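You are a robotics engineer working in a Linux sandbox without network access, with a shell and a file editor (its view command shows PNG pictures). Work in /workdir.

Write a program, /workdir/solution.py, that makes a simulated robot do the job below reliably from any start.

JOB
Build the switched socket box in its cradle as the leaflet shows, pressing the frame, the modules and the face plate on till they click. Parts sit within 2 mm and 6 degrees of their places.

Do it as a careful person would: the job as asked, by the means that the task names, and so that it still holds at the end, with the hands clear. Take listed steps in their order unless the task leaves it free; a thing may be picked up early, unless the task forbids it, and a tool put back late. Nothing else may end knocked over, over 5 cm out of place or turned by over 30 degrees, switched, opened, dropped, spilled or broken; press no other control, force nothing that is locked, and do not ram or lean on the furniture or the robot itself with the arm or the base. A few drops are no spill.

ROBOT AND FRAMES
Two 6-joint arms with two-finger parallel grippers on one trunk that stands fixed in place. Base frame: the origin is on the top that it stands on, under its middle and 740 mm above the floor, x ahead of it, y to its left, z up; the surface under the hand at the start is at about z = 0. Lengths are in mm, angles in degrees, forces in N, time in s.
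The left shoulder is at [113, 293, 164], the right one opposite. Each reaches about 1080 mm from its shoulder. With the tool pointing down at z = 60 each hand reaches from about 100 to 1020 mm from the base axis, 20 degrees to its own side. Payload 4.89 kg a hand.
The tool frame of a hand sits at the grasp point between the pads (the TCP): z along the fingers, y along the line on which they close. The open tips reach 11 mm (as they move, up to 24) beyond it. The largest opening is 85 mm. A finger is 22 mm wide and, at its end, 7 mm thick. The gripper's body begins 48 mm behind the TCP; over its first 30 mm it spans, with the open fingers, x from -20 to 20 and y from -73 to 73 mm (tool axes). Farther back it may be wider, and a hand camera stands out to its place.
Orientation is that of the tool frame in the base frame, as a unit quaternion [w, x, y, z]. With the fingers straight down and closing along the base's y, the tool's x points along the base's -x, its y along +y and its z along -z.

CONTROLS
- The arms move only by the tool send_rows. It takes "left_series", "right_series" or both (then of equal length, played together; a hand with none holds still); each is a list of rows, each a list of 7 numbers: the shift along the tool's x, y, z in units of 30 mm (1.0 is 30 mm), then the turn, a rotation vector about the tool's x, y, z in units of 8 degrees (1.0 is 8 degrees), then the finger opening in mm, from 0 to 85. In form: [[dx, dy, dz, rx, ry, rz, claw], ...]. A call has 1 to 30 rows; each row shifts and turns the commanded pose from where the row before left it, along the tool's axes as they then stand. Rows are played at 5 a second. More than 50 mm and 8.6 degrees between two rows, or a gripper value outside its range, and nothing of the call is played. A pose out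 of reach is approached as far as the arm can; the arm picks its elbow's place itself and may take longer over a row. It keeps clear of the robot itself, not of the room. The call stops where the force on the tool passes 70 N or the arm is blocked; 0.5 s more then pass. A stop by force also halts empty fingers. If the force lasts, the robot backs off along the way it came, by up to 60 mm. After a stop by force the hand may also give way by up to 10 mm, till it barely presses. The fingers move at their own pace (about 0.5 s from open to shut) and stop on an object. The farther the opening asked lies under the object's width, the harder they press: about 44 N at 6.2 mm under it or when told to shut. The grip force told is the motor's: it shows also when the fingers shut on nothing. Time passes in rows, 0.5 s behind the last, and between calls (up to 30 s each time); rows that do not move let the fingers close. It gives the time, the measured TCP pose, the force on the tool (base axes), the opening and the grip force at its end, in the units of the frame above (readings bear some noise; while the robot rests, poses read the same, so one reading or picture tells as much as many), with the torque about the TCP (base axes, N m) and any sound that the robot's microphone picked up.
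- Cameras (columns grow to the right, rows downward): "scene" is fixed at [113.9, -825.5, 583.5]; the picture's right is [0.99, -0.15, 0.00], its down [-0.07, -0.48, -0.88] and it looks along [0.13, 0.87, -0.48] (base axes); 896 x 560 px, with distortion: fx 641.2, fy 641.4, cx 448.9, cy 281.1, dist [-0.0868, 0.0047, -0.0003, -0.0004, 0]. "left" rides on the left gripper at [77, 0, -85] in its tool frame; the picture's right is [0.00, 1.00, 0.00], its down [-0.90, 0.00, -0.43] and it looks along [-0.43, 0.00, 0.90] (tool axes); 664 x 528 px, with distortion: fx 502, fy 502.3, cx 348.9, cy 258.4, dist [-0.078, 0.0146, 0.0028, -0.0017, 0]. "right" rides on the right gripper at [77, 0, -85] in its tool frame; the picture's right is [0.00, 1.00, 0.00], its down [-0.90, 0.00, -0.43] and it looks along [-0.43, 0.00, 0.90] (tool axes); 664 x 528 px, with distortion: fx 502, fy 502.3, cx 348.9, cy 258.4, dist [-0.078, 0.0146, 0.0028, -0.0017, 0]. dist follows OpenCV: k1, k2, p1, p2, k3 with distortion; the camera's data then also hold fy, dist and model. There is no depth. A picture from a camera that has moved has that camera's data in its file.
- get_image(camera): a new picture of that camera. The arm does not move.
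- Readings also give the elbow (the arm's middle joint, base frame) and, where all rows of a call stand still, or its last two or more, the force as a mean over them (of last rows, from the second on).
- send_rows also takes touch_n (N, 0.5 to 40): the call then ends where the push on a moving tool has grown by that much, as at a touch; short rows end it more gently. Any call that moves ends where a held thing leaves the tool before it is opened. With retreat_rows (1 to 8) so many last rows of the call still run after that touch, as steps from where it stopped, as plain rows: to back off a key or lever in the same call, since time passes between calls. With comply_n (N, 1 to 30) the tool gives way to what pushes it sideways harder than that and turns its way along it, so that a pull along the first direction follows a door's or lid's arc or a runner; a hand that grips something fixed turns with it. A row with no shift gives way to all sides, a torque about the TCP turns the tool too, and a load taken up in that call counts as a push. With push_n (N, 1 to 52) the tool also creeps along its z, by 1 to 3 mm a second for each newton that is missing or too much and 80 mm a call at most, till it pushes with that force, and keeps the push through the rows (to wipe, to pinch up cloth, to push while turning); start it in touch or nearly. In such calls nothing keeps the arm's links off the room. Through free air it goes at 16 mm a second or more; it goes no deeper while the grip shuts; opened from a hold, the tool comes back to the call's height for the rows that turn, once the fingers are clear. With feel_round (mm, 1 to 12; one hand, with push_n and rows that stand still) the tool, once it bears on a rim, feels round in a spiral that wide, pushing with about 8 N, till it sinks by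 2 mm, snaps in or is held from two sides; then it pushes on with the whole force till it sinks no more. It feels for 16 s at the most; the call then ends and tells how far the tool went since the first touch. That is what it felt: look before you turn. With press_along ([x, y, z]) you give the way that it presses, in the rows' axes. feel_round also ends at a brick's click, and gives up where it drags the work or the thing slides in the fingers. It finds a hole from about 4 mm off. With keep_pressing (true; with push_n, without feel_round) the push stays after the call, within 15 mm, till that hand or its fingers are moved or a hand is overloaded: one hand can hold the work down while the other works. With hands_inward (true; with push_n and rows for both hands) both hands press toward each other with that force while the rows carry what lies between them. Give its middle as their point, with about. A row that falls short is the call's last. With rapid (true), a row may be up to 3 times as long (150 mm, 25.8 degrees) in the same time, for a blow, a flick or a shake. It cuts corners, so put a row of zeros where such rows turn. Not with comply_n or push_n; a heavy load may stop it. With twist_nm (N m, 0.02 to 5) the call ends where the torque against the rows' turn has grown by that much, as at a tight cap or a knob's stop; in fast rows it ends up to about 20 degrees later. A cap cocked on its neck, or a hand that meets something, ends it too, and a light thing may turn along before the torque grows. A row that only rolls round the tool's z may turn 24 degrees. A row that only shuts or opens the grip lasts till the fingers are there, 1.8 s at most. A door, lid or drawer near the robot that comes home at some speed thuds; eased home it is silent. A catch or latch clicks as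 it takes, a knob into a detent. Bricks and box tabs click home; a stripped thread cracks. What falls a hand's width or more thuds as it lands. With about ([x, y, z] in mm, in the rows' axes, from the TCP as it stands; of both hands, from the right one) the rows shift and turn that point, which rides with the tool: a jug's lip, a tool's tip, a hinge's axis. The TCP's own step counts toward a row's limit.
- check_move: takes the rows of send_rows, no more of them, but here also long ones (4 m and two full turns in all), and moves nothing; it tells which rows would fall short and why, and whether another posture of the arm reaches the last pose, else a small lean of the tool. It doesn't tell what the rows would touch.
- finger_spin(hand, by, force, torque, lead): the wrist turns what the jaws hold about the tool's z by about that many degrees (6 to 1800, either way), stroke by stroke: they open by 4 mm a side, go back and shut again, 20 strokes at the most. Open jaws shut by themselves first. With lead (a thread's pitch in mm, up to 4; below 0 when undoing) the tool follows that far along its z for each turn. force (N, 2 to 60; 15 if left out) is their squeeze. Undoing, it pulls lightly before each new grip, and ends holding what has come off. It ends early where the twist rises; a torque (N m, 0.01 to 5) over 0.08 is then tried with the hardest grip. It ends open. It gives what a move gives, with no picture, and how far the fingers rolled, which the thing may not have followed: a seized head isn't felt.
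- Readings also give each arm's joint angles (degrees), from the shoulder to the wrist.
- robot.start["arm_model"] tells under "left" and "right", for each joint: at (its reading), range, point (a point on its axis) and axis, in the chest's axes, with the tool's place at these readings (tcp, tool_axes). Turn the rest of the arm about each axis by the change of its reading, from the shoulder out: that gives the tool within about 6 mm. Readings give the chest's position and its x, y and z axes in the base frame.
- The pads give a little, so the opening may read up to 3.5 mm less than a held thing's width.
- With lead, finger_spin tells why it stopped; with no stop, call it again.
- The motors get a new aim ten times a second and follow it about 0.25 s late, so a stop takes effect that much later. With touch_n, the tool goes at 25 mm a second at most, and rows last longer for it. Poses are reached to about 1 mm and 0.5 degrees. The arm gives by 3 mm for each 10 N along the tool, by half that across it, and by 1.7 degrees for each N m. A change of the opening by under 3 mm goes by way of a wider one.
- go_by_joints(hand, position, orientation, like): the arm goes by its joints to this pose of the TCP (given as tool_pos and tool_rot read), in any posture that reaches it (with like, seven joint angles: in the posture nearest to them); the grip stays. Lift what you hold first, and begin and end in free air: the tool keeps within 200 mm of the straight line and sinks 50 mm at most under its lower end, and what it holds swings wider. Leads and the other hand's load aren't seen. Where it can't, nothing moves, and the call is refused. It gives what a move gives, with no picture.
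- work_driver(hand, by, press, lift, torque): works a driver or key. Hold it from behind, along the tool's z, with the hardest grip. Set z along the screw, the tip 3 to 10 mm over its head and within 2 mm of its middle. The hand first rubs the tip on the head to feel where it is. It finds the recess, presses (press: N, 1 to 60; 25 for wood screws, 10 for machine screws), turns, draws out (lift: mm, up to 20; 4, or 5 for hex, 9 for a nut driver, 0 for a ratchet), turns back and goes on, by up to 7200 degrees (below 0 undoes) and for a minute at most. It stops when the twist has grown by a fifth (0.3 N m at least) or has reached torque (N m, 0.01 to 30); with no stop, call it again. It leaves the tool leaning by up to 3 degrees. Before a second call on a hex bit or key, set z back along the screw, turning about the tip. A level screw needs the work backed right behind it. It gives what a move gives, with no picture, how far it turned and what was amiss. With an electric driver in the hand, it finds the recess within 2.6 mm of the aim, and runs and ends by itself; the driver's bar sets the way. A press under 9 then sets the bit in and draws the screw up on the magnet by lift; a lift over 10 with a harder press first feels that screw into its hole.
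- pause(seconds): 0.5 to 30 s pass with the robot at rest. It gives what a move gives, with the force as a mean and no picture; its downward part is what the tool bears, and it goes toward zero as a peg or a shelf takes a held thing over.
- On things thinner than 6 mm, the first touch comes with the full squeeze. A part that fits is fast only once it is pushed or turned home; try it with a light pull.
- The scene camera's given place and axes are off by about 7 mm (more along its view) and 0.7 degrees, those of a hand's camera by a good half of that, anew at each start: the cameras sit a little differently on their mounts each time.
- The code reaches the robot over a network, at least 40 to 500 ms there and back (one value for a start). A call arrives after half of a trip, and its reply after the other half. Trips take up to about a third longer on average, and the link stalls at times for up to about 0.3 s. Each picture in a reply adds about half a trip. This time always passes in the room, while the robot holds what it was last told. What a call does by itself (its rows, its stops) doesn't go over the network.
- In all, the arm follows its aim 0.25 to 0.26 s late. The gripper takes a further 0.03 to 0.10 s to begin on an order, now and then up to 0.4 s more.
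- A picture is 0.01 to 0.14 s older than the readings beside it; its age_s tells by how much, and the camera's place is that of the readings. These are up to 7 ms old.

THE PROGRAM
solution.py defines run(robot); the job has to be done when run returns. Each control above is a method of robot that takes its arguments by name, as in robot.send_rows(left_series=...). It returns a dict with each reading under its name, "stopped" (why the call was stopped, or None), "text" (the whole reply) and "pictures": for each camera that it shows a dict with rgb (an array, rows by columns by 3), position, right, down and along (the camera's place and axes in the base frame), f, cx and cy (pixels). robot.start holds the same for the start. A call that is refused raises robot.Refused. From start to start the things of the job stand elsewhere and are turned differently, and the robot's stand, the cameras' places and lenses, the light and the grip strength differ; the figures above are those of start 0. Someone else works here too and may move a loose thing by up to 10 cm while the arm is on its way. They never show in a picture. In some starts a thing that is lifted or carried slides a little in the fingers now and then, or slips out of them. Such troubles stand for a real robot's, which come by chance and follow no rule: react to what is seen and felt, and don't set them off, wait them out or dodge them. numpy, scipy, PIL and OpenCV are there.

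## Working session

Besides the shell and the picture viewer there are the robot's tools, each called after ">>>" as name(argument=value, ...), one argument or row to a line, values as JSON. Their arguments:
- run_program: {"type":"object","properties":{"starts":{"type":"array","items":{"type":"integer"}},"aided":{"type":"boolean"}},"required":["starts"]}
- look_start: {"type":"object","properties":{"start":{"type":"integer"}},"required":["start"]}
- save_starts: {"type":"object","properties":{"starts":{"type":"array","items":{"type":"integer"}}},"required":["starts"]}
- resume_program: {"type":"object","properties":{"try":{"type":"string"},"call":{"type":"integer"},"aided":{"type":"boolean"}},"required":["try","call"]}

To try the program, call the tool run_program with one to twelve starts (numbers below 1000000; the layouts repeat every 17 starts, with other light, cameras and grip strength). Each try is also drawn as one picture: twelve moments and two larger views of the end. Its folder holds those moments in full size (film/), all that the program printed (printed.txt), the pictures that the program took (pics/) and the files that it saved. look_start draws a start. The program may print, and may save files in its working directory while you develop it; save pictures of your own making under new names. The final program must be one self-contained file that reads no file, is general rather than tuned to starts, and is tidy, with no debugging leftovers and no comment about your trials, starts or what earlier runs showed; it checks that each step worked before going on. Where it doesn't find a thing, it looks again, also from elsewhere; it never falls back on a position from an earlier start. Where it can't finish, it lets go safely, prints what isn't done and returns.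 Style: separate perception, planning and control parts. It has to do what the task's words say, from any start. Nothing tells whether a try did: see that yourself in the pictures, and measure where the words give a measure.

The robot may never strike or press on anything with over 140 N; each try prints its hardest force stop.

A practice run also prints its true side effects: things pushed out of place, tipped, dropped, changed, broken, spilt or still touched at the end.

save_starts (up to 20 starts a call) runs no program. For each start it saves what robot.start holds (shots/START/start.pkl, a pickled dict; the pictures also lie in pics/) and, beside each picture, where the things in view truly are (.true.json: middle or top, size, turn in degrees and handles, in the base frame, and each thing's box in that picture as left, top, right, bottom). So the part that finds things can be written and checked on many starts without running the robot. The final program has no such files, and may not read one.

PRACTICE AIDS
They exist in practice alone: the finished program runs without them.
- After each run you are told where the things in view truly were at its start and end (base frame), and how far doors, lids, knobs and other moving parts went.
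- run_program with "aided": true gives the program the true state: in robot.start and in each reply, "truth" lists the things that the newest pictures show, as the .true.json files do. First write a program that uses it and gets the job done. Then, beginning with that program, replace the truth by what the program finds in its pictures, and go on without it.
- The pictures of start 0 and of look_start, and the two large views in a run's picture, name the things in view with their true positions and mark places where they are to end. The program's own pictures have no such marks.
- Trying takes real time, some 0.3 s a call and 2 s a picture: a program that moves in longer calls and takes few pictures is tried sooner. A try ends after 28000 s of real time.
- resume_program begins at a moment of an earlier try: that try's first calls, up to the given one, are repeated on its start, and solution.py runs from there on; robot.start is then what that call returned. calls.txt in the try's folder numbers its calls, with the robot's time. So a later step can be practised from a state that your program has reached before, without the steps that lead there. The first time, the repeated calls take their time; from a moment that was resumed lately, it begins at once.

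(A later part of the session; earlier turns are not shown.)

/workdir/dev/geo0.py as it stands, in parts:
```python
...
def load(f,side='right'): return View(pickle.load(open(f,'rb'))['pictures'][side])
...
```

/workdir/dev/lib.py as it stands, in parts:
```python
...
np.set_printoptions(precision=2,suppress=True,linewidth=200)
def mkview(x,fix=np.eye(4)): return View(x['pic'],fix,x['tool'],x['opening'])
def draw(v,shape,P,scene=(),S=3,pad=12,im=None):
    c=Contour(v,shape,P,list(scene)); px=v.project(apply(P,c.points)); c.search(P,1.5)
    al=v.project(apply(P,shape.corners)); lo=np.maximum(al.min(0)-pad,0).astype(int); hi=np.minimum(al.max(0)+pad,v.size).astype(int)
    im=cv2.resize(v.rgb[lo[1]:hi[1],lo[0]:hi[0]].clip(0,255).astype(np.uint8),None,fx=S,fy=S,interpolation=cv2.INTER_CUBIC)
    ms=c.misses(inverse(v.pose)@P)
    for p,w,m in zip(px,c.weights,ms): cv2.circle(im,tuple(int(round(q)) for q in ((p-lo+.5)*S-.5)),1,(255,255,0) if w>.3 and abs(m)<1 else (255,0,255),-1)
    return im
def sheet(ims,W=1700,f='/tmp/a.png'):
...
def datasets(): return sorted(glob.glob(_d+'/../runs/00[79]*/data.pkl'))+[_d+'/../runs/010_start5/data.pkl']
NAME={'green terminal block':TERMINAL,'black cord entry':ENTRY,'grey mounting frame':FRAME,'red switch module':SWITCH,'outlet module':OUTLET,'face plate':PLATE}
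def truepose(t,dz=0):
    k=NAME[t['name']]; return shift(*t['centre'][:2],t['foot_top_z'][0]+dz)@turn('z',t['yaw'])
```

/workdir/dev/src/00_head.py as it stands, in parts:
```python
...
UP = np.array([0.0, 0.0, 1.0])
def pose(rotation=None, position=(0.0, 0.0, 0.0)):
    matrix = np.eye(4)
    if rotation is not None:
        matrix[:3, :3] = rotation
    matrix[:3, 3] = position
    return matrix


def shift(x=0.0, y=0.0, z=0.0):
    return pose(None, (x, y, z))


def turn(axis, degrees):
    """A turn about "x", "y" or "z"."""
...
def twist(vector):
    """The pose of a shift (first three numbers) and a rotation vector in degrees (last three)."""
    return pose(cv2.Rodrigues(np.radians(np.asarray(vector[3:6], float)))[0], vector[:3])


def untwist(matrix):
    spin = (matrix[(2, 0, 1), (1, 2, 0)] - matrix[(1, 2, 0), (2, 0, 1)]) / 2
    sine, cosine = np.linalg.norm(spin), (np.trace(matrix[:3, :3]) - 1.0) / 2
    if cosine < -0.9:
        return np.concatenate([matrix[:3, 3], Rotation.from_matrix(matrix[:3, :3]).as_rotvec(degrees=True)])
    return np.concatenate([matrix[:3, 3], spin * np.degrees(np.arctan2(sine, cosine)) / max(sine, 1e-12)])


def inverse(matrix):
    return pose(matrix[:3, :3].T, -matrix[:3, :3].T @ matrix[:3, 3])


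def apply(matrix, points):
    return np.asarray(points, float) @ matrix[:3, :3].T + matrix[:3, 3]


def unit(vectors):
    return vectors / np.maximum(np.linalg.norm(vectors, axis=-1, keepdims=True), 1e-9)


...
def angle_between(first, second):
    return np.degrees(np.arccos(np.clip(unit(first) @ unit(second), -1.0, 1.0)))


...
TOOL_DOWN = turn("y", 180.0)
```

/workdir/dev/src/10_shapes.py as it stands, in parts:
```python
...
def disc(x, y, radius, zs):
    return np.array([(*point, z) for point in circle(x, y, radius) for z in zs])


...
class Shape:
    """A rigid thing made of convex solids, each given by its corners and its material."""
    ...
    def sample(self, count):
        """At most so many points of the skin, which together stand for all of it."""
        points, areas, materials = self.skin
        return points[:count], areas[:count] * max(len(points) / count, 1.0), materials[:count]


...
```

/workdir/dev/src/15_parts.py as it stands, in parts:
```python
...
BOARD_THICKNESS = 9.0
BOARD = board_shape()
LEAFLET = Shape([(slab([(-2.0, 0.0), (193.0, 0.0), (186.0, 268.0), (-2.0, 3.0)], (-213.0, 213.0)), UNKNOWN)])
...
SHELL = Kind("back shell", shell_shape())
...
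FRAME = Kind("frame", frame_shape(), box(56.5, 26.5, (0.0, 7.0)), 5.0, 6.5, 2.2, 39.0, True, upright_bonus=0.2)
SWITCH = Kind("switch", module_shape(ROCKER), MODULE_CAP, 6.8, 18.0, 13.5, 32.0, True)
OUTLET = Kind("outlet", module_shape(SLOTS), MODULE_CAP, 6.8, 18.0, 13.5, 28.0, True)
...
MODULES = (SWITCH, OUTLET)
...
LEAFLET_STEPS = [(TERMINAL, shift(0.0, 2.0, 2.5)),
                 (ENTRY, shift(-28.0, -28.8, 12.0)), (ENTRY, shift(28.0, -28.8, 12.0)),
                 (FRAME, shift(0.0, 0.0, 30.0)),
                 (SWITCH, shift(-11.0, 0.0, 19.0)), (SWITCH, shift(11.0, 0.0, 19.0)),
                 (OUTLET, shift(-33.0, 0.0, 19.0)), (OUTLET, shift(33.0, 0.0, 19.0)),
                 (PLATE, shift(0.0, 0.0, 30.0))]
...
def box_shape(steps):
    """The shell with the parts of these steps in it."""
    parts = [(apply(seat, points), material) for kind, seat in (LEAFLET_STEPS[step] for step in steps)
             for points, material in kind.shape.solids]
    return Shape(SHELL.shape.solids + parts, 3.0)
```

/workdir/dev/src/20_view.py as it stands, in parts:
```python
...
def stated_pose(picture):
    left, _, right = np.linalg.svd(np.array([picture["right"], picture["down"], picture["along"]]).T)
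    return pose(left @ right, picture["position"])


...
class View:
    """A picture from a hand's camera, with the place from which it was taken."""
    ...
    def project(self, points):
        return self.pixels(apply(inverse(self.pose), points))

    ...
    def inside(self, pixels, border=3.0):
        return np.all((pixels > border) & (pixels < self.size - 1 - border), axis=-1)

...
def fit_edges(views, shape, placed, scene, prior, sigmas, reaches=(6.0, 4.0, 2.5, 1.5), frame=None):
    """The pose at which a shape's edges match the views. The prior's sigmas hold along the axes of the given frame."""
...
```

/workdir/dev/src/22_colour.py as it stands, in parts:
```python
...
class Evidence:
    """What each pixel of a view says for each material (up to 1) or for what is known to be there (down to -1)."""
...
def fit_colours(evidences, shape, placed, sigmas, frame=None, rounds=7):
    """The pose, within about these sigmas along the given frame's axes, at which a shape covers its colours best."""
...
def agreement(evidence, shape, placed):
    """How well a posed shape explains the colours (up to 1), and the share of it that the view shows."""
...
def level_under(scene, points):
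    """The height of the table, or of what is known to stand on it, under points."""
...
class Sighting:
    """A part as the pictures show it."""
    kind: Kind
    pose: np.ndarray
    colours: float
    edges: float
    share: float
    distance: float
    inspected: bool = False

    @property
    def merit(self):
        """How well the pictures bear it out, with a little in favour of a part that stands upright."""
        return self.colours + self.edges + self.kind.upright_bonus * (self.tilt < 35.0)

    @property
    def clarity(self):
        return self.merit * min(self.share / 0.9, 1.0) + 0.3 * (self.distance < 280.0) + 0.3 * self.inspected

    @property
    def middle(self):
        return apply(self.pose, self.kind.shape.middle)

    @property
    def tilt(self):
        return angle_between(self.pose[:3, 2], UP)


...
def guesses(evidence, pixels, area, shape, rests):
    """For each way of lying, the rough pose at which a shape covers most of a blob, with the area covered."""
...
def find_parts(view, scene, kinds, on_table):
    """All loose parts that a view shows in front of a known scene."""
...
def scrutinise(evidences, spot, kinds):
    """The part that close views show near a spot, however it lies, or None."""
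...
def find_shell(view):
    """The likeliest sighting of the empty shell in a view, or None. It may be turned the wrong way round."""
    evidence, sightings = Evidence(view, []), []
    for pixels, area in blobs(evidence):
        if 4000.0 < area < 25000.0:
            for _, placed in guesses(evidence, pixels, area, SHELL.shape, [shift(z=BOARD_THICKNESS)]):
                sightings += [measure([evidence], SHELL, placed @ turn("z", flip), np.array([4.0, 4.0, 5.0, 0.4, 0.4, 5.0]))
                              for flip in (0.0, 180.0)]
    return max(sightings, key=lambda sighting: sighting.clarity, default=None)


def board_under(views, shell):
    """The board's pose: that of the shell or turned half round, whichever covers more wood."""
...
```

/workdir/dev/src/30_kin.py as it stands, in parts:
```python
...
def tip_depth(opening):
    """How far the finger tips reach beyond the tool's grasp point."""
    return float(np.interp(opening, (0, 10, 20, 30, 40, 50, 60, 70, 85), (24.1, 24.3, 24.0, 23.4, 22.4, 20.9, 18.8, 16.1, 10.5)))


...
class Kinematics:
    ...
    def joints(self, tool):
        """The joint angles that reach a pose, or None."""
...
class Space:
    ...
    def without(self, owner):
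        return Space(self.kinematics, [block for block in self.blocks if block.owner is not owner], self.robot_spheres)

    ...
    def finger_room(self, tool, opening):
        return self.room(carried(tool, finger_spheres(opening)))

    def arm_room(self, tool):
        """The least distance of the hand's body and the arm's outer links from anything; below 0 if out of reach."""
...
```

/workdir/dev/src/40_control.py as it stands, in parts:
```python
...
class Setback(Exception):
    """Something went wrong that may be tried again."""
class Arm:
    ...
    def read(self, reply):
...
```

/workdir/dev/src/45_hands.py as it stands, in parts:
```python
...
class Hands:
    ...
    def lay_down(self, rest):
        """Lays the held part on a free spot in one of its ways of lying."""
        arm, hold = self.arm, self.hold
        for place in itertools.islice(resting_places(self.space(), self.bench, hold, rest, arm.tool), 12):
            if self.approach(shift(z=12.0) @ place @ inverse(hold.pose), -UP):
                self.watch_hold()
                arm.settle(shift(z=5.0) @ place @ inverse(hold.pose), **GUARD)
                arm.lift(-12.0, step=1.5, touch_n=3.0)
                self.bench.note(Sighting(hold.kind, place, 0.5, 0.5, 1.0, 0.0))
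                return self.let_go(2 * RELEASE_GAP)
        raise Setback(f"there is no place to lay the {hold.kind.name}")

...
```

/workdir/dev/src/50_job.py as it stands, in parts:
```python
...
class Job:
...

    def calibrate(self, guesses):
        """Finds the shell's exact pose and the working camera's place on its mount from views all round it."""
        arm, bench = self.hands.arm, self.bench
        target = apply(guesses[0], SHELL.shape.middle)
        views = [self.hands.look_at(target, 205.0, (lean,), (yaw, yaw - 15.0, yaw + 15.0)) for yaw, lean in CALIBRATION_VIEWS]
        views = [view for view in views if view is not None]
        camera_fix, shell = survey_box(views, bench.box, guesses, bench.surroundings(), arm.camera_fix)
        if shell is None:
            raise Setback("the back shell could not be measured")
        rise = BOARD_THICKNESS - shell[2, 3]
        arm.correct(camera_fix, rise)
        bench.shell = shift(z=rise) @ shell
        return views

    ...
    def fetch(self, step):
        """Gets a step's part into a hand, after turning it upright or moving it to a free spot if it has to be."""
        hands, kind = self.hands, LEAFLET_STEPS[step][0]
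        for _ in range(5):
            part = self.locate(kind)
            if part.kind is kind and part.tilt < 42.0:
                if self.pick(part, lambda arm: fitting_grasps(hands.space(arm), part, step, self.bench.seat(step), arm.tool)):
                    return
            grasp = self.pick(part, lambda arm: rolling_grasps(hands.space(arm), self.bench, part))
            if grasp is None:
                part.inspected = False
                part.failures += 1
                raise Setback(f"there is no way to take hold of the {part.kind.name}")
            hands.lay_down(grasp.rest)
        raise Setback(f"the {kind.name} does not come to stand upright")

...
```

```bash
cd /workdir/dev; python3 - <<'E'
import re
def sub(f,a,b):
    s=open(f).read(); assert s.count(a)==1,(f,a,s.count(a)); open(f,'w').write(s.replace(a,b))
f='src/22_colour.py'
sub(f,'''    inspected: bool = False
''','''    inspected: bool = False
    failures: int = 0
''')
sub(f,'''    """The likeliest sighting of the empty shell in a view, or None. It may be turned the wrong way round."""''','''    """The pose of the empty shell in a view, or None. It may be turned the wrong way round."""''')
sub(f,'''    return max(sightings, key=lambda sighting: sighting.clarity, default=None)
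''','''    best = max(sightings, key=lambda sighting: sighting.clarity, default=None)
    return best.pose if best is not None and best.clarity > 0.9 else None


def survey_box(views, shape, candidates, scene, camera_fix):
    """The camera's offset on its mount and the box's pose, from views all round it and its rough poses; None if they disagree."""
    sigmas = np.array([7.0, 7.0, 5.0, 0.5, 0.5, 1.5])
    evidences = [Evidence(view, scene) for view in views]
    fits = max(([fit_edges([evidence.view], shape, fit_colours([evidence], shape, rough, sigmas), scene, rough, sigmas,
                           (10.0, 6.0, 4.0, 2.5, 1.5)) for evidence in evidences] for rough in candidates),
               key=lambda found: sum(edges for _, edges in found))
    clear = [(view, placed) for view, (placed, edges) in zip(views, fits) if edges > 0.4]
    if len(clear) < 3:
        return None
    camera_fix, placed, edges = calibrate([view for view, _ in clear], shape, [placed for _, placed in clear], scene, camera_fix)
    return (camera_fix, placed) if edges > 0.4 else None
''')
sub('src/50_job.py','''        camera_fix, shell = survey_box(views, bench.box, guesses, bench.surroundings(), arm.camera_fix)
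        if shell is None:
            raise Setback("the back shell could not be measured")
''','''        surveyed = survey_box(views, bench.box, candidates, bench.surroundings(), arm.camera_fix)
        if surveyed is None:
            raise Setback("the back shell could not be measured")
        camera_fix, shell = surveyed
''')
sub('src/50_job.py','def calibrate(self, guesses):','def calibrate(self, candidates):')
sub('src/50_job.py','apply(guesses[0], SHELL','apply(candidates[0], SHELL')
E
cat > src/25_bench.py <<'E'


# ======================================================================================
# Perception: what is known about the bench
# ======================================================================================

AS_SEEN = np.array([2.0, 2.0, 0.7, 0.7, 0.7, 3.0])
IN_FINGERS = np.array([3.0, 0.5, 3.0, 0.7, 7.0, 0.7])
SLID_IN_FINGERS = np.array([8.0, 0.8, 8.0, 1.5, 20.0, 1.5])
SHELL_PLAY = np.array([1.5, 1.5, 1.0, 0.25, 0.25, 0.7])
NEAR_SEAT = np.array([1.5, 1.5, 2.0, 3.0, 3.0, 3.0])
OVER_SEAT = np.array([2.0, 2.0, 3.5, 7.0, 7.0, 4.0])
SEATED, ENTERED, ASTRAY = range(3)
TRUNK = [((0.0, 0.0, 0.0), (0.0, 0.0, 50.0), 50.0),
         ((22.0, 0.0, 68.0), (-80.0, 0.0, 68.0), 35.0),
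         ((0.0, 0.0, 50.0), (-200.0, 0.0, 1000.0), 30.0)]


@dataclass
class Hold:
    """A part in the fingers: its pose in the tool frame and its width between the pads."""
    kind: Kind
    pose: np.ndarray
    width: float


def same_place(first, second):
    """Whether the middle of one of two parts lies within the other."""
    return any(np.all(np.abs(apply(inverse(one.pose), other.middle) - one.kind.shape.middle) < one.kind.shape.half + 5.0)
               for one, other in ((first, second), (second, first)))


class Bench:
    """Where the fixed things stand, which steps are done, where the loose parts lie and where some were lost."""

    def __init__(self, feet):
        self.shell = self.board = self.leaflet = None
        self.done, self.loose, self.hints = set(), [], []
        columns = TRUNK + [((*foot[:2], 0.0), (*foot[:2], 170.0), 85.0) for foot in feet]
        self.robot = Shape([(np.vstack([disc(x, y, radius, (z, z + radius)) for x, y, z in ends]), UNKNOWN)
                            for *ends, radius in columns])

    @property
    def box(self):
        return box_shape(tuple(sorted(self.done)))

    def kinds_left(self):
        return list(dict.fromkeys(kind for step, (kind, _) in enumerate(LEAFLET_STEPS) if step not in self.done))

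    def seat(self, step):
        return self.shell @ LEAFLET_STEPS[step][1]

    def surroundings(self):
        things = [(BOARD, self.board), (self.robot, np.eye(4)), (LEAFLET, self.leaflet)]
        return [(shape, placed) for shape, placed in things if placed is not None]

    def scene(self):
        """Everything but the loose parts, as shapes with their poses."""
        return self.surroundings() + ([] if self.shell is None else [(self.box, self.shell)])

    def full_scene(self, but=None):
        return self.scene() + [(part.kind.shape, part.pose) for part in self.loose if part is not but]

    def on_table(self, spot):
        before_leaflet = self.leaflet is None or apply(inverse(self.leaflet), spot)[0] < 170.0
        return spot[0] > -70.0 and abs(spot[1]) < 650.0 and before_leaflet

    def forget(self, part):
        self.loose = [other for other in self.loose if not same_place(other, part)]

    def note(self, part):
        """Enters a loose part, in the place of whatever was thought to lie there."""
        part.failures = max(other.failures for other in self.loose + [part] if same_place(other, part))
        self.forget(part)
        self.loose.append(part)

    def likeliest(self, kind):
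        """The most promising loose part of a kind; failing that, a module that lies so that its kind is hard to tell."""
        parts = ([part for part in self.loose if part.kind is kind]
                 or [part for part in self.loose if kind in MODULES and part.kind in MODULES and part.tilt > 45.0])
        return max(parts, key=lambda part: part.clarity + 0.2 * (part.tilt < 45.0) - part.failures, default=None)

    def take_in(self, view):
        """Brings the list of loose parts up to date with a view."""
        evidence = Evidence(view, self.scene())
        for part in self.loose:
            if view.inside(view.project(part.middle)):
                colours, share = agreement(evidence, part.kind.shape, part.pose)
                if share > 0.5 and colours < -0.1:
                    self.forget(part)
        for part in find_parts(view, self.scene(), self.kinds_left(), self.on_table):
            if all(part.clarity > other.clarity for other in self.loose if same_place(other, part)):
                self.note(part)

    def examine(self, views, part):
        """Replaces a sighting by what close views show at its place."""
        for view in views:
            self.take_in(view)
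        self.forget(part)
        seen = scrutinise([Evidence(view, self.full_scene()) for view in views], part.middle, self.kinds_left())
        if seen is not None and seen.merit > 0.65:
            self.note(replace(seen, inspected=True, failures=part.failures))
        else:
            self.hints.append(part.middle)

    def track_part(self, view, part):
        """Corrects a loose part's pose by a view; tells whether it still lies there."""
        seen = measure([Evidence(view, self.full_scene(part))], part.kind, part.pose, AS_SEEN)
        if seen.colours > 0.0 and seen.edges > 0.3:
            part.pose = seen.pose
        return part.pose is seen.pose

    def track_shell(self, view, others=()):
        """Follows the shell within its play in the cradle."""
        placed, edges = fit_edges([view], self.box, self.shell, [*self.surroundings(), *others], self.shell, SHELL_PLAY)
        if edges > 0.4:
            self.shell = placed

    def track_hold(self, view, hold):
        """Follows how a part sits in the fingers."""
        evidence, expected = Evidence(view, self.scene()), view.tool @ hold.pose
        seen = measure([evidence], hold.kind, expected, IN_FINGERS, view.tool)
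        if seen.edges < 0.55:
            seen = max(seen, measure([evidence], hold.kind, expected, SLID_IN_FINGERS, view.tool), key=lambda fit: fit.merit)
        if seen.edges > 0.3:
            hold.pose = inverse(view.tool) @ seen.pose

    def state_of(self, views, step):
        """Whether the views show a step's part in its seat, on its way into it, or not there."""
        kind, seat = LEAFLET_STEPS[step][0], self.seat(step)
        scene = self.surroundings() + [(box_shape(tuple(sorted(self.done - {step}))), self.shell)]
        evidences = [Evidence(view, scene) for view in views]
        seen = measure(evidences, kind, seat, NEAR_SEAT)
        for share in (0.25, 0.6, 0.9):
            higher = measure(evidences, kind, shift(z=share * kind.lead_in) @ seat, OVER_SEAT)
            seen = higher if higher.merit > seen.merit + 0.05 else seen
        offset = untwist(inverse(seat @ shift(*kind.shape.middle)) @ seen.pose @ shift(*kind.shape.middle))
        sideways, tilt = np.hypot(*offset[:2]), np.hypot(*offset[3:5])
        if seen.colours < -0.1 or seen.edges < 0.3 or sideways > 3.0 or tilt > 15.0 or abs(offset[5]) > 7.0:
            return ASTRAY
        return SEATED if np.linalg.norm(offset[:3]) < 1.9 and offset[2] < 1.2 and tilt < 4.5 else ENTERED
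E
cat > src/35_grasp.py <<'E'


# ======================================================================================
# Planning: grasps and places
# ======================================================================================

APPROACH = 26.0
RELEASE_GAP = 8.0


@dataclass
class Grasp:
    """A way to take hold of a part."""
    pose: np.ndarray            # the tool's pose in the part's frame
    width: float                # the part's width between the pads
    gape: float = 0.0           # the opening on the way to it
    flip: float = 0.0           # the turn about its own z with which the part is to go into its seat
    rest: np.ndarray = None     # or the way in which it is to be laid down


def load_spheres(hold):
    shape = hold.kind.shape
    points = apply(hold.pose, np.vstack([shape.sample(60)[0], box(*zip(shape.low, shape.high))]))
    return np.c_[points, np.full(len(points), 1.0)]


def can_work(space, tool, openings, room):
    """Whether the hand can come to a pose along its z and has this much room there at each of these openings."""
    for back in (0.0, 12.0, APPROACH, 45.0):
        stage = tool @ shift(z=-back)
        if space.arm_room(stage) < (6.5 if back >= APPROACH else 3.0):
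            return False
        if min(space.finger_room(stage, opening) for opening in openings) < room:
            return False
    return True


def with_gape(space, part, grasp):
    """The grasp with the widest opening that has room round a part, or None."""
    for extra in (14.0, 7.0):
        if can_work(space, part.pose @ grasp.pose, (grasp.width, grasp.width + extra), 0.7):
            return replace(grasp, gape=grasp.width + extra)
    return None


def joint_way(space, start, end):
    angles = [space.kinematics.joints(tool) for tool in (start, end)]
    return np.inf if angles[1] is None else 0.0 if angles[0] is None else float(np.abs(angles[1] - angles[0]).sum())


def fitting_grasps(space, part, step, seat, near):
    """Grasps by which a part can be picked up and put into a step's seat, the best first."""
    kind, space = part.kind, space.without(part)
    width, top = 2 * kind.grip_zone[:, 1].max(), kind.grip_zone[:, 2].max()
    outward = np.sign(LEAFLET_STEPS[step][1][0, 3])
    slides = [2.5 * outward] if kind in MODULES else [0.0, 0.3 * kind.shape.half[0], -0.3 * kind.shape.half[0]]
    for slide, tilt in itertools.product(slides, (0.0, 10.0, -10.0)):
        options = []
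        for hand_flip, flip in itertools.product((0.0, 180.0), repeat=2):
            rise = top - kind.grip_depth + 11.0 * np.sin(np.radians(abs(tilt)))
            in_seat = shift(slide, 0.0, rise) @ turn("y", tilt) @ turn("z", hand_flip) @ TOOL_DOWN @ shift(z=-tip_depth(width))
            grasp = Grasp(turn("z", flip) @ in_seat, width, flip=flip)
            pick, place = part.pose @ grasp.pose, seat @ in_seat
            cost = joint_way(space, near, pick) + joint_way(space, pick, place) + 200.0 * (outward * in_seat[0, 0] > 0.0)
            options.append((cost, place, grasp))
        for _, place, grasp in sorted(options, key=lambda option: option[0]):
            if can_work(space, place, (width, width + RELEASE_GAP), 0.0) and (grasp := with_gape(space, part, grasp)):
                yield grasp


def pressing_poses(space, step, seat, near):
    """The tool's poses with the finger tips on a step's part in its seat."""
    kind = LEAFLET_STEPS[step][0]
    top = shift(z=kind.grip_zone[:, 2].max())
    tools = [seat @ top @ turn("z", flip) @ TOOL_DOWN @ shift(z=-tip_depth(kind.press_opening)) for flip in (0.0, 180.0)]
    return sorted((tool for tool in tools if space.arm_room(tool) > 3.0), key=lambda tool: joint_way(space, near, tool))


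def next_rests(part, axis):
    """The ways to lay a part down after rolling it about one of its axes, each with how far it is from upright."""
    rests = [rest @ turn("z", flip) for rest in part.kind.rests for flip in (0.0, 180.0)]
    return [(angle_between(rest[:3, 2], UP), rest) for rest in rests
            if abs(rest[2, axis]) < 0.1 and angle_between(rest[2, :3], part.pose[2, :3]) < 125.0]


def grasps_across(part, axis, rest):
    """Grasps across one of a part's axes that keep the fingers off the surface as it lies now and as it is to lie, firmest first."""
    zone = part.kind.grip_zone
    low, high, direction = zone.min(axis=0), zone.max(axis=0), np.eye(3)[axis]
    width = high[axis] - low[axis]
    face = np.array(list(itertools.product(*[[0.0] if i == axis else np.arange(low[i] + 0.75, high[i], 1.5) for i in range(3)])))
    lying = shift(z=-apply(part.pose, part.kind.shape.corners)[:, 2].min()) @ part.pose
    downs = [unit(-placed[2, :3] * (1.0 - direction)) for placed in (lying, rest)]
    options = []
    for tilt, sign in itertools.product(np.arange(-20.0, 21.0, 5.0), (1.0, -1.0)):
        along = twist(np.r_[0.0, 0.0, 0.0, tilt * direction])[:3, :3] @ unit(downs[0] + downs[1])
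        axes = pose(np.array([np.cross(sign * direction, along), sign * direction, along]).T, (low + high) / 2)
        spots = apply(inverse(axes), face)
        slides = np.array([(x, 0.0, z) for x in np.arange(-14.0, 14.1, 1.0) for z in spots[:, 2].min() + np.arange(3.0, 22.0, 1.0)])
        areas = 2.25 * ((np.abs(spots[:, 0] - slides[:, :1]) < 11.0) & (spots[:, 2] < slides[:, 2:])).sum(axis=1)
        tips = np.c_[np.array([-11.0, 11.0]), np.zeros((2, 2))]
        for placed in (lying, rest):
            heights = apply(placed @ axes, slides[:, None] + tips)[..., 2].min(axis=1)
            areas[heights < 1.3] = 0.0
        best = np.argmax(areas - 0.5 * np.abs(slides[:, 0]))
        if areas[best] > 20.0:
            grasp = Grasp(axes @ shift(*slides[best]) @ shift(z=-tip_depth(width)), width, rest=rest)
            options.append((min(areas[best], 200.0) - abs(tilt), grasp))
    return [grasp for _, grasp in sorted(options, key=lambda option: -option[0])]


def free_spots(scene, kind, near):
    """Level places with room for a part and the fingers round it, the nearest first."""
    cell = 5.0
    ground = np.dstack(np.meshgrid(np.arange(80.0, 540.0, cell), np.arange(-340.0, 341.0, cell)))
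    levels = level_under(scene, ground.reshape(-1, 2)).reshape(ground.shape[:2]).astype(np.float32)
    reach = cv2.getStructuringElement(cv2.MORPH_ELLIPSE, (2 * int((np.hypot(*kind.shape.half[:2]) + 25.0) / cell) + 1,) * 2)
    highest = cv2.dilate(levels, reach, borderValue=100.0)
    free = (highest - cv2.erode(levels, reach) < 1.0) & (highest < BOARD_THICKNESS + 2.0)
    spots = np.dstack([ground, levels])[::6, ::6][free[::6, ::6]]
    return spots[np.argsort(np.linalg.norm(spots - near, axis=1))]


def resting_places(space, spots, hold, rest, tool):
    """Poses at free spots in which a part held like this can be laid down, the nearest first."""
    for spot in spots[:25]:
        places = [shift(*spot) @ turn("z", yaw) @ rest for yaw in range(0, 360, 20)]
        for place in sorted(places, key=lambda place: joint_way(space, tool, place @ inverse(hold.pose))):
            if can_work(space, shift(z=2.0) @ place @ inverse(hold.pose), (hold.width, hold.width + 2 * RELEASE_GAP), 0.5):
                yield place


def rolling_grasps(space, scene, part):
    """Grasps by which a part can be moved to a free spot and, if it does not stand, be rolled nearer to upright."""
    space, spots = space.without(part), free_spots(scene, part.kind, part.middle)
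    axes = [axis for axis in (1, 0) if abs(part.pose[2, axis]) < 0.6 and np.ptp(part.kind.grip_zone[:, axis]) < 70.0]
    options = [(round(tilt / 90.0), axis, rest) for axis in axes for tilt, rest in next_rests(part, axis) if tilt < part.tilt + 45.0]
    for _, axis, rest in sorted(options, key=lambda option: option[0]):
        for grasp in grasps_across(part, axis, rest):
            if grasp := with_gape(space, part, grasp):
                hold = Hold(part.kind, inverse(grasp.pose), grasp.width)
                if next(resting_places(space, spots, hold, rest, part.pose @ grasp.pose), None) is not None:
                    yield grasp
E
python3 - <<'E'
def sub(f,a,b):
    s=open(f).read(); assert s.count(a)==1,(f,a,s.count(a)); open(f,'w').write(s.replace(a,b))
sub('src/50_job.py','rolling_grasps(hands.space(arm), self.bench, part)','rolling_grasps(hands.space(arm), self.bench.full_scene(), part)')
sub('src/45_hands.py','''        for place in itertools.islice(resting_places(self.space(), self.bench, hold, rest, arm.tool), 12):''','''        spots = free_spots(self.bench.full_scene(), hold.kind, (arm.tool @ hold.pose)[:3, 3])
        for place in itertools.islice(resting_places(self.space(), spots, hold, rest, arm.tool), 12):''')
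sub('src/15_parts.py','13.5, 32.0, True','13.5, 34.0, True')
sub('lib.py',"View(x['pic'],fix,","View(x['pic'],stated_pose(x['pic']),fix,")
E
cat > v10.py <<'E'
# tracking tests on run 010
from lib import *
D=pickle.load(open(datasets()[-1],'rb'))
sh=[t for t in D[0]['truth'] if t['name']=='socket back shell'][0]; S=shift(*sh['centre'][:2],9)@turn('z',-90)
t0=time.time(); V=[mkview(x) for x in D if x['tag']=='shell']
G=shift(5,-6,0)@S@turn('z',1)
fix,S2=survey_box(V,SHELL.shape,[G@turn('z',180),G],[],np.eye(4)); print(untwist(fix),untwist(inverse(S)@S2),time.time()-t0)
dz=9-S2[2,3]
def mk(x): return View(x['pic'],shift(z=dz)@stated_pose(x['pic']),fix,shift(z=dz)@x['tool'],x['opening'])
B=Bench([np.array([60,420,0]),np.array([60,-420,0])]); B.shell=shift(z=dz)@S2; B.board=board_under(V,B.shell); print(untwist(inverse(B.shell)@B.board))
_m=measure; LOG=[]
def measure(*a): 
    s=_m(*a); LOG.append(s); return s
def last(): 
    r=' '.join('(%.2f %.2f)'%(s.colours,s.edges) for s in LOG); LOG.clear(); return r
step=-1; ims=[]; prev=None
for i,x in enumerate(D):
    tag,_,name=x['tag'].partition(' ')
    if tag in('shell','look'): continue
    k=NAME[name]; v=mk(x); t=min([u for u in x['truth'] if u['name']==name] or [None],key=lambda u:np.linalg.norm(u['centre']-x['tool'][:3,3]) if u else 0)
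    t0=time.time()
    if tag=='pregrasp':
        step+=1; P=truepose(t); p=Sighting(k,shift(1,-1)@P@turn('z',2),1,1,1,1); ok=B.track_part(v,p); print('==',name,ok,untwist(inverse(P)@p.pose),last())
        P=p.pose; tool=shift(z=-15)@v.tool; H=inverse(tool)@P; H[1,3]=0; H[:3,:3]=np.round(H[:3,:3]); hold=Hold(k,H,2*k.grip_zone[:,1].max())
    if tag in('held','hover','touch'):
        H=hold.pose; B.track_hold(v,hold); print(tag,untwist(inverse(H)@hold.pose),last(),'vs truth',t and apply(v.tool@hold.pose,k.shape.middle)-t['centre'],end=' ')
        ims.append(draw(v,k.shape,v.tool@hold.pose,B.scene(),S=1))
        if tag!='held':
            s=B.shell; B.track_shell(v,[(k.shape,v.tool@hold.pose)]); print('shell',s is not B.shell,untwist(inverse(s)@B.shell),'to seat',untwist(inverse(B.seat(step))@v.tool@hold.pose@(turn('z',180) if (inverse(B.seat(step))@v.tool@hold.pose)[0,0]<0 else np.eye(4))),end='')
        print()
    if tag=='after' and D[i-1]['tag']==x['tag']:
        W=[mk(D[i-1]),v]; B.track_shell(v); print('state',B.state_of(W,step),untwist(inverse(B.seat(step))@LOG[0].pose),last(),end=' '); B.done.add(step)
        if step<8: print('next',B.state_of(W,step+1),last(),round(time.time()-t0,1))
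sheet(ims)
E
python3 v10.py
```

```text
[-2.39  3.03  0.78  0.44  0.18  0.12] [ 1.54 -0.53 -0.07 -0.03  0.01  0.1 ] 3.6642932891845703
[-0.  0.  0.  0.  0.  0.]
== green terminal block True [-1.54 -0.04  0.08 -0.   -0.04  0.69] 
held [ 0.5   0.02 -1.18  0.05 -0.64 -0.14]  vs truth [-0.59 -1.86  1.61] 
hover [ 1.82 -0.56  0.94 -0.03  1.85  0.23]  vs truth [-0.58  0.42  2.27] shell True [ 0.12 -0.48  0.02  0.01 -0.09  0.17] to seat [-2.22 -1.58 11.25 -0.04  1.21 -0.01]
touch [ 1.33 -0.2  -1.39 -0.   -1.15 -0.18]  vs truth [-0.58 -1.13  0.35] shell True [ 0.   -0.15  0.23 -0.   -0.08 -0.13] to seat [-0.53 -0.43  1.11 -0.04  0.14 -0.06]Traceback (most recent call last):
  File "/workdir/dev/v10.py", line 32, in <module>
    W=[mk(D[i-1]),v]; B.track_shell(v); print('state',B.state_of(W,step),untwist(inverse(B.seat(step))@LOG[0].pose),last(),end=' '); B.done.add(step)
                                                                                                       ~~~^^^
IndexError: list index out of range
```

```bash
cd /workdir/dev; sed -i 's/^def last(): /import lib; lib.measure=measure\ndef last(): /' v10.py; python3 v10.py
```

```text
[-2.39  3.03  0.78  0.44  0.18  0.12] [ 1.54 -0.53 -0.07 -0.03  0.01  0.1 ] 3.276305913925171
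[-0.  0.  0.  0.  0.  0.]
== green terminal block True [-1.54 -0.04  0.08 -0.   -0.04  0.69] (0.65 0.69)
held [ 0.5   0.02 -1.18  0.05 -0.64 -0.14] (0.60 0.67) vs truth [-0.59 -1.86  1.61] 
hover [ 1.82 -0.56  0.94 -0.03  1.85  0.23] (0.55 0.60) vs truth [-0.58  0.42  2.27] shell True [ 0.12 -0.48  0.02  0.01 -0.09  0.17] to seat [-2.22 -1.58 11.25 -0.04  1.21 -0.01]
touch [ 1.33 -0.2  -1.39 -0.   -1.15 -0.18] (0.52 0.71) vs truth [-0.58 -1.13  0.35] shell True [ 0.   -0.15  0.23 -0.   -0.08 -0.13] to seat [-0.53 -0.43  1.11 -0.04  0.14 -0.06]
state 0 [-0.36  0.33  0.88  0.15 -0.7  -0.15] (0.45 0.75) (0.47 0.76) (0.45 0.75) (0.46 0.75) next 2 (-0.56 0.25) (-0.75 0.26) (-0.68 0.25) (-0.64 0.18) 2.3
== black cord entry True [ 0.85 -1.1   0.23  0.16  0.03  0.44] (0.84 0.74)
held [ 1.44 -1.04 -0.93 -0.18 -1.68  0.39] (0.75 0.58) vs truth [ 0.42 -2.17 -0.12] 
hover [ 0.26  0.17 -0.35 -0.16 -0.64 -0.01] (0.67 0.61) vs truth [-1.1  -2.59 -1.15] shell True [ 0.02 -0.01  0.39  0.11 -0.03  0.04] to seat [ 1.28 -1.12 19.86 -0.55 -2.26  0.09]
touch [-0.34  0.02  0.13  0.    1.59  0.1 ] (0.59 0.75) vs truth [-1.08 -1.9  -0.63] shell True [ 0.27 -0.85  0.07  0.03 -0.19 -0.02] to seat [ 0.09 -0.27 -0.59 -0.58 -0.48  0.2 ]
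state 0 [-0.14 -0.27  0.4  -2.43  0.28  0.03] (0.59 0.69) (0.60 0.66) (0.59 0.67) (0.60 0.68) next 2 (-0.61 0.24) (-0.51 0.24) (-0.45 0.26) (-0.48 0.21) 2.3
== black cord entry True [-1.15  1.42  0.26 -0.03 -0.03 -0.18] (0.83 0.80)
held [-2.27  1.63 -2.64 -0.01  1.82 -0.24] (0.44 0.29) (0.57 0.62) vs truth [-0.33 -2.96 -1.88] 
hover [ 0.13 -0.85  2.38 -0.49  1.93 -0.43] (0.70 0.53) (0.70 0.55) vs truth [-0.99 -2.46  0.28] shell True [-0.15 -0.13  0.46 -0.07 -0.   -0.06] to seat [ 1.59  0.19 20.93  0.51 -3.74 -0.86]
touch [ 0.81  0.37  0.31  0.54 -2.23  0.62] (0.63 0.53) (0.63 0.61) vs truth [-0.44 -1.63  0.15] shell True [ 0.53 -0.28  0.07 -0.13  0.1   0.06] to seat [ 0.8  -0.06 -0.31  0.17 -1.52 -0.23]
state 0 [0.52 0.01 0.02 0.26 0.05 0.14] (0.59 0.68) (0.60 0.66) (0.59 0.66) (0.59 0.67) next 2 (0.02 0.20) (0.10 0.17) (0.10 0.17) (0.10 0.17) 3.2
== grey mounting frame True [ 1.54 -0.73 -0.16  0.05 -0.14  0.1 ] (0.88 0.78)
held [-0.6  -0.77  0.3   0.2  -0.02  0.62] (0.86 0.65) vs truth [-1.15 -1.13 -0.56] 
hover [ 0.3   0.03 -0.01  0.05  0.03 -0.01] (0.61 0.68) vs truth [-0.88 -1.28  0.12] shell True [ 0.24 -0.19  0.25  0.01 -0.    0.17] to seat [-0.69  0.47 11.63  0.38 -0.06  0.37]
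touch [-0.18  0.12  0.32  0.08  0.06  0.06] (0.61 0.63) vs truth [-0.24 -1.13 -0.16] shell True [-0.84  0.07  0.31 -0.06 -0.12 -0.16] to seat [0.06 0.06 0.03 0.6  0.05 0.59]
state 0 [ 0.36  0.33 -0.3   0.34  0.05  0.42] (0.61 0.63) (0.61 0.64) (0.61 0.64) (0.61 0.64) next 2 (-0.75 0.18) (-0.72 0.18) (-0.71 0.14) (-0.73 0.22) 2.7
== red switch module True [ 0.36 -2.03 -0.48  0.15 -0.67  0.36] (0.84 0.73)
held [ 0.5  -0.88 -2.19 -0.11 -2.55  0.2 ] (0.72 0.66) vs truth [ 0.61 -0.9  -1.72] 
hover [ 1.47  0.3   0.28 -0.09 -0.06  0.1 ] (0.28 0.60) vs truth [-1.03 -2.63 -1.65] shell True [ 0.19 -0.   -0.   -0.05  0.1   0.04] to seat [ 1.33  0.1  20.49  0.26 -2.47  0.22]
touch [ 0.56 -0.06 -0.06  0.12 -0.82 -0.19] (0.37 0.74) vs truth [-0.75 -3.14 -1.9 ] shell True [-0.04 -0.13  1.59  0.14 -0.03  0.  ] to seat [ 2.06 -0.35  7.66  0.18 -3.18  0.2 ]
state 0 [ 1.54  0.1  -0.17 -0.19 -3.3   0.28] (0.37 0.72) (0.39 0.72) (0.38 0.73) (0.38 0.72) next 2 (-0.69 0.28) (-0.73 0.16) (-0.71 0.27) (-0.70 0.15) 2.3
== red switch module True [ 0.62  1.43 -0.35 -0.28 -0.42 -0.26] (0.76 0.80)
held [ 1.13  0.65 -0.99 -0.55 -1.87 -0.18] (0.57 0.68) vs truth [-1.35 -1.   -1.74] 
hover [ 1.41  0.07 -0.07  0.03 -0.29 -0.06] (0.37 0.58) vs truth [ 0.29 -3.06 -1.55] shell True [ 0.12 -0.3   0.34 -0.16 -0.1   0.  ] to seat [ 1.62  0.51 20.31 -0.1  -2.19 -0.49]
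touch [-0.14  0.08 -0.41  0.01 -0.27 -0.1 ] (0.35 0.70) vs truth [ 0.77 -3.09 -2.67] shell True [-0.6   0.05 -0.05 -0.09 -0.06 -0.07] to seat [ 2.26  1.97  9.24 -0.01 -2.23 -0.52]
state 0 [ 0.57  0.29  0.81 -0.01 -1.03 -0.37] (0.44 0.81) (0.44 0.81) (0.44 0.80) (0.45 0.80) next 2 (-0.38 0.20) (-0.41 0.21) (-0.42 0.21) (-0.40 0.24) 2.7
== outlet module True [-1.54 -0.8  -0.43  0.1   0.81  0.26] (0.87 0.70)
held [ 2.78 -0.69 -2.5   0.58 -2.43  0.14] (0.83 0.73) vs truth [ 0.34 -1.02 -1.03] 
hover [-0.21  0.01  1.43 -0.14  5.51  0.13] (-0.11 0.62) vs truth [-0.34 -1.15  0.17] shell True [ 0.14 -0.04  0.01 -0.01  0.01  0.08] to seat [-1.05  0.45 22.67  1.25  3.18 -0.04]
touch [ 0.13 -0.15 -0.27 -0.37  0.13 -0.24] (-0.12 0.29) (-0.08 0.73) vs truth [-0.7  -0.8  -0.11] shell True [ 0.19  0.14 -0.26 -0.    0.02 -0.04] to seat [-1.65 -0.06 11.62  0.88  3.29 -0.23]
state 0 [ 0.11  0.07 -0.75  0.28 -0.17  0.02] (-0.06 0.68) (-0.05 0.74) (-0.05 0.77) (-0.05 0.80) next 2 (-0.48 0.12) (-0.61 0.16) (-0.62 0.15) (-0.62 0.20) 2.7
== outlet module True [-0.49 -1.78 -0.44  0.07 -0.48  0.35] (0.92 0.65)
held [ 2.07 -1.29 -0.3   1.14 -2.31  0.59] (0.83 0.41) (0.87 0.60) vs truth [ 0.68 -1.37 -1.45] 
hover [-0.88  0.74  0.96 -0.46  5.65 -0.23] (0.20 0.69) vs truth [-0.29 -0.84 -0.61] shell True [ 0.   -0.08  0.27 -0.08 -0.03  0.03] to seat [-2.09 -0.14 21.54  1.33  3.59  0.36]
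touch [ 3.11  0.32 -0.47 -0.01 -6.11 -0.11] (-0.02 0.70) vs truth [-0.75 -3.28 -0.65] shell True [-0.2  -0.09  0.31 -0.04 -0.05 -0.04] to seat [ 1.98  0.63  9.14  1.38 -2.47  0.22]
state 0 [-0.62  0.41 -0.59  0.44  2.25 -0.27] (-0.05 0.82) (-0.05 0.81) (-0.05 0.82) (-0.05 0.81) next 2 (-0.62 0.30) (-0.64 0.15) (-0.68 0.10) (-0.65 0.11) 3.3
== face plate True [ 1.14  0.34 -0.4   0.04  0.03  0.05] (0.93 0.87)
held [ 0.3   0.08 -0.01  0.51  0.34 -0.1 ] (0.91 0.75) vs truth [-1.11 -1.92 -1.  ] 
hover [-2.27 -0.61 -0.7   0.35  0.31  0.16] (0.34 0.59) vs truth [-0.49  0.1  -1.1 ] shell True [ 0.53  0.01 -0.58 -0.07  0.02  0.13] to seat [-2.91  0.16 20.66  1.67  0.64  0.06]
touch [ 0.91 -0.43  1.65  0.14 -1.52 -0.37] (0.12 0.54) (0.09 0.57) vs truth [-1.39 -0.11 -0.07] shell True [-0.52 -0.16  0.06  0.08 -0.08  0.03] to seat [-1.01 -0.31  0.63  1.64 -0.72 -0.37]
state 0 [ 0.96  1.05 -0.12  0.52  0.45  0.17] (0.19 0.77) (0.19 0.77) (0.19 0.77) (0.19 0.76) 
```

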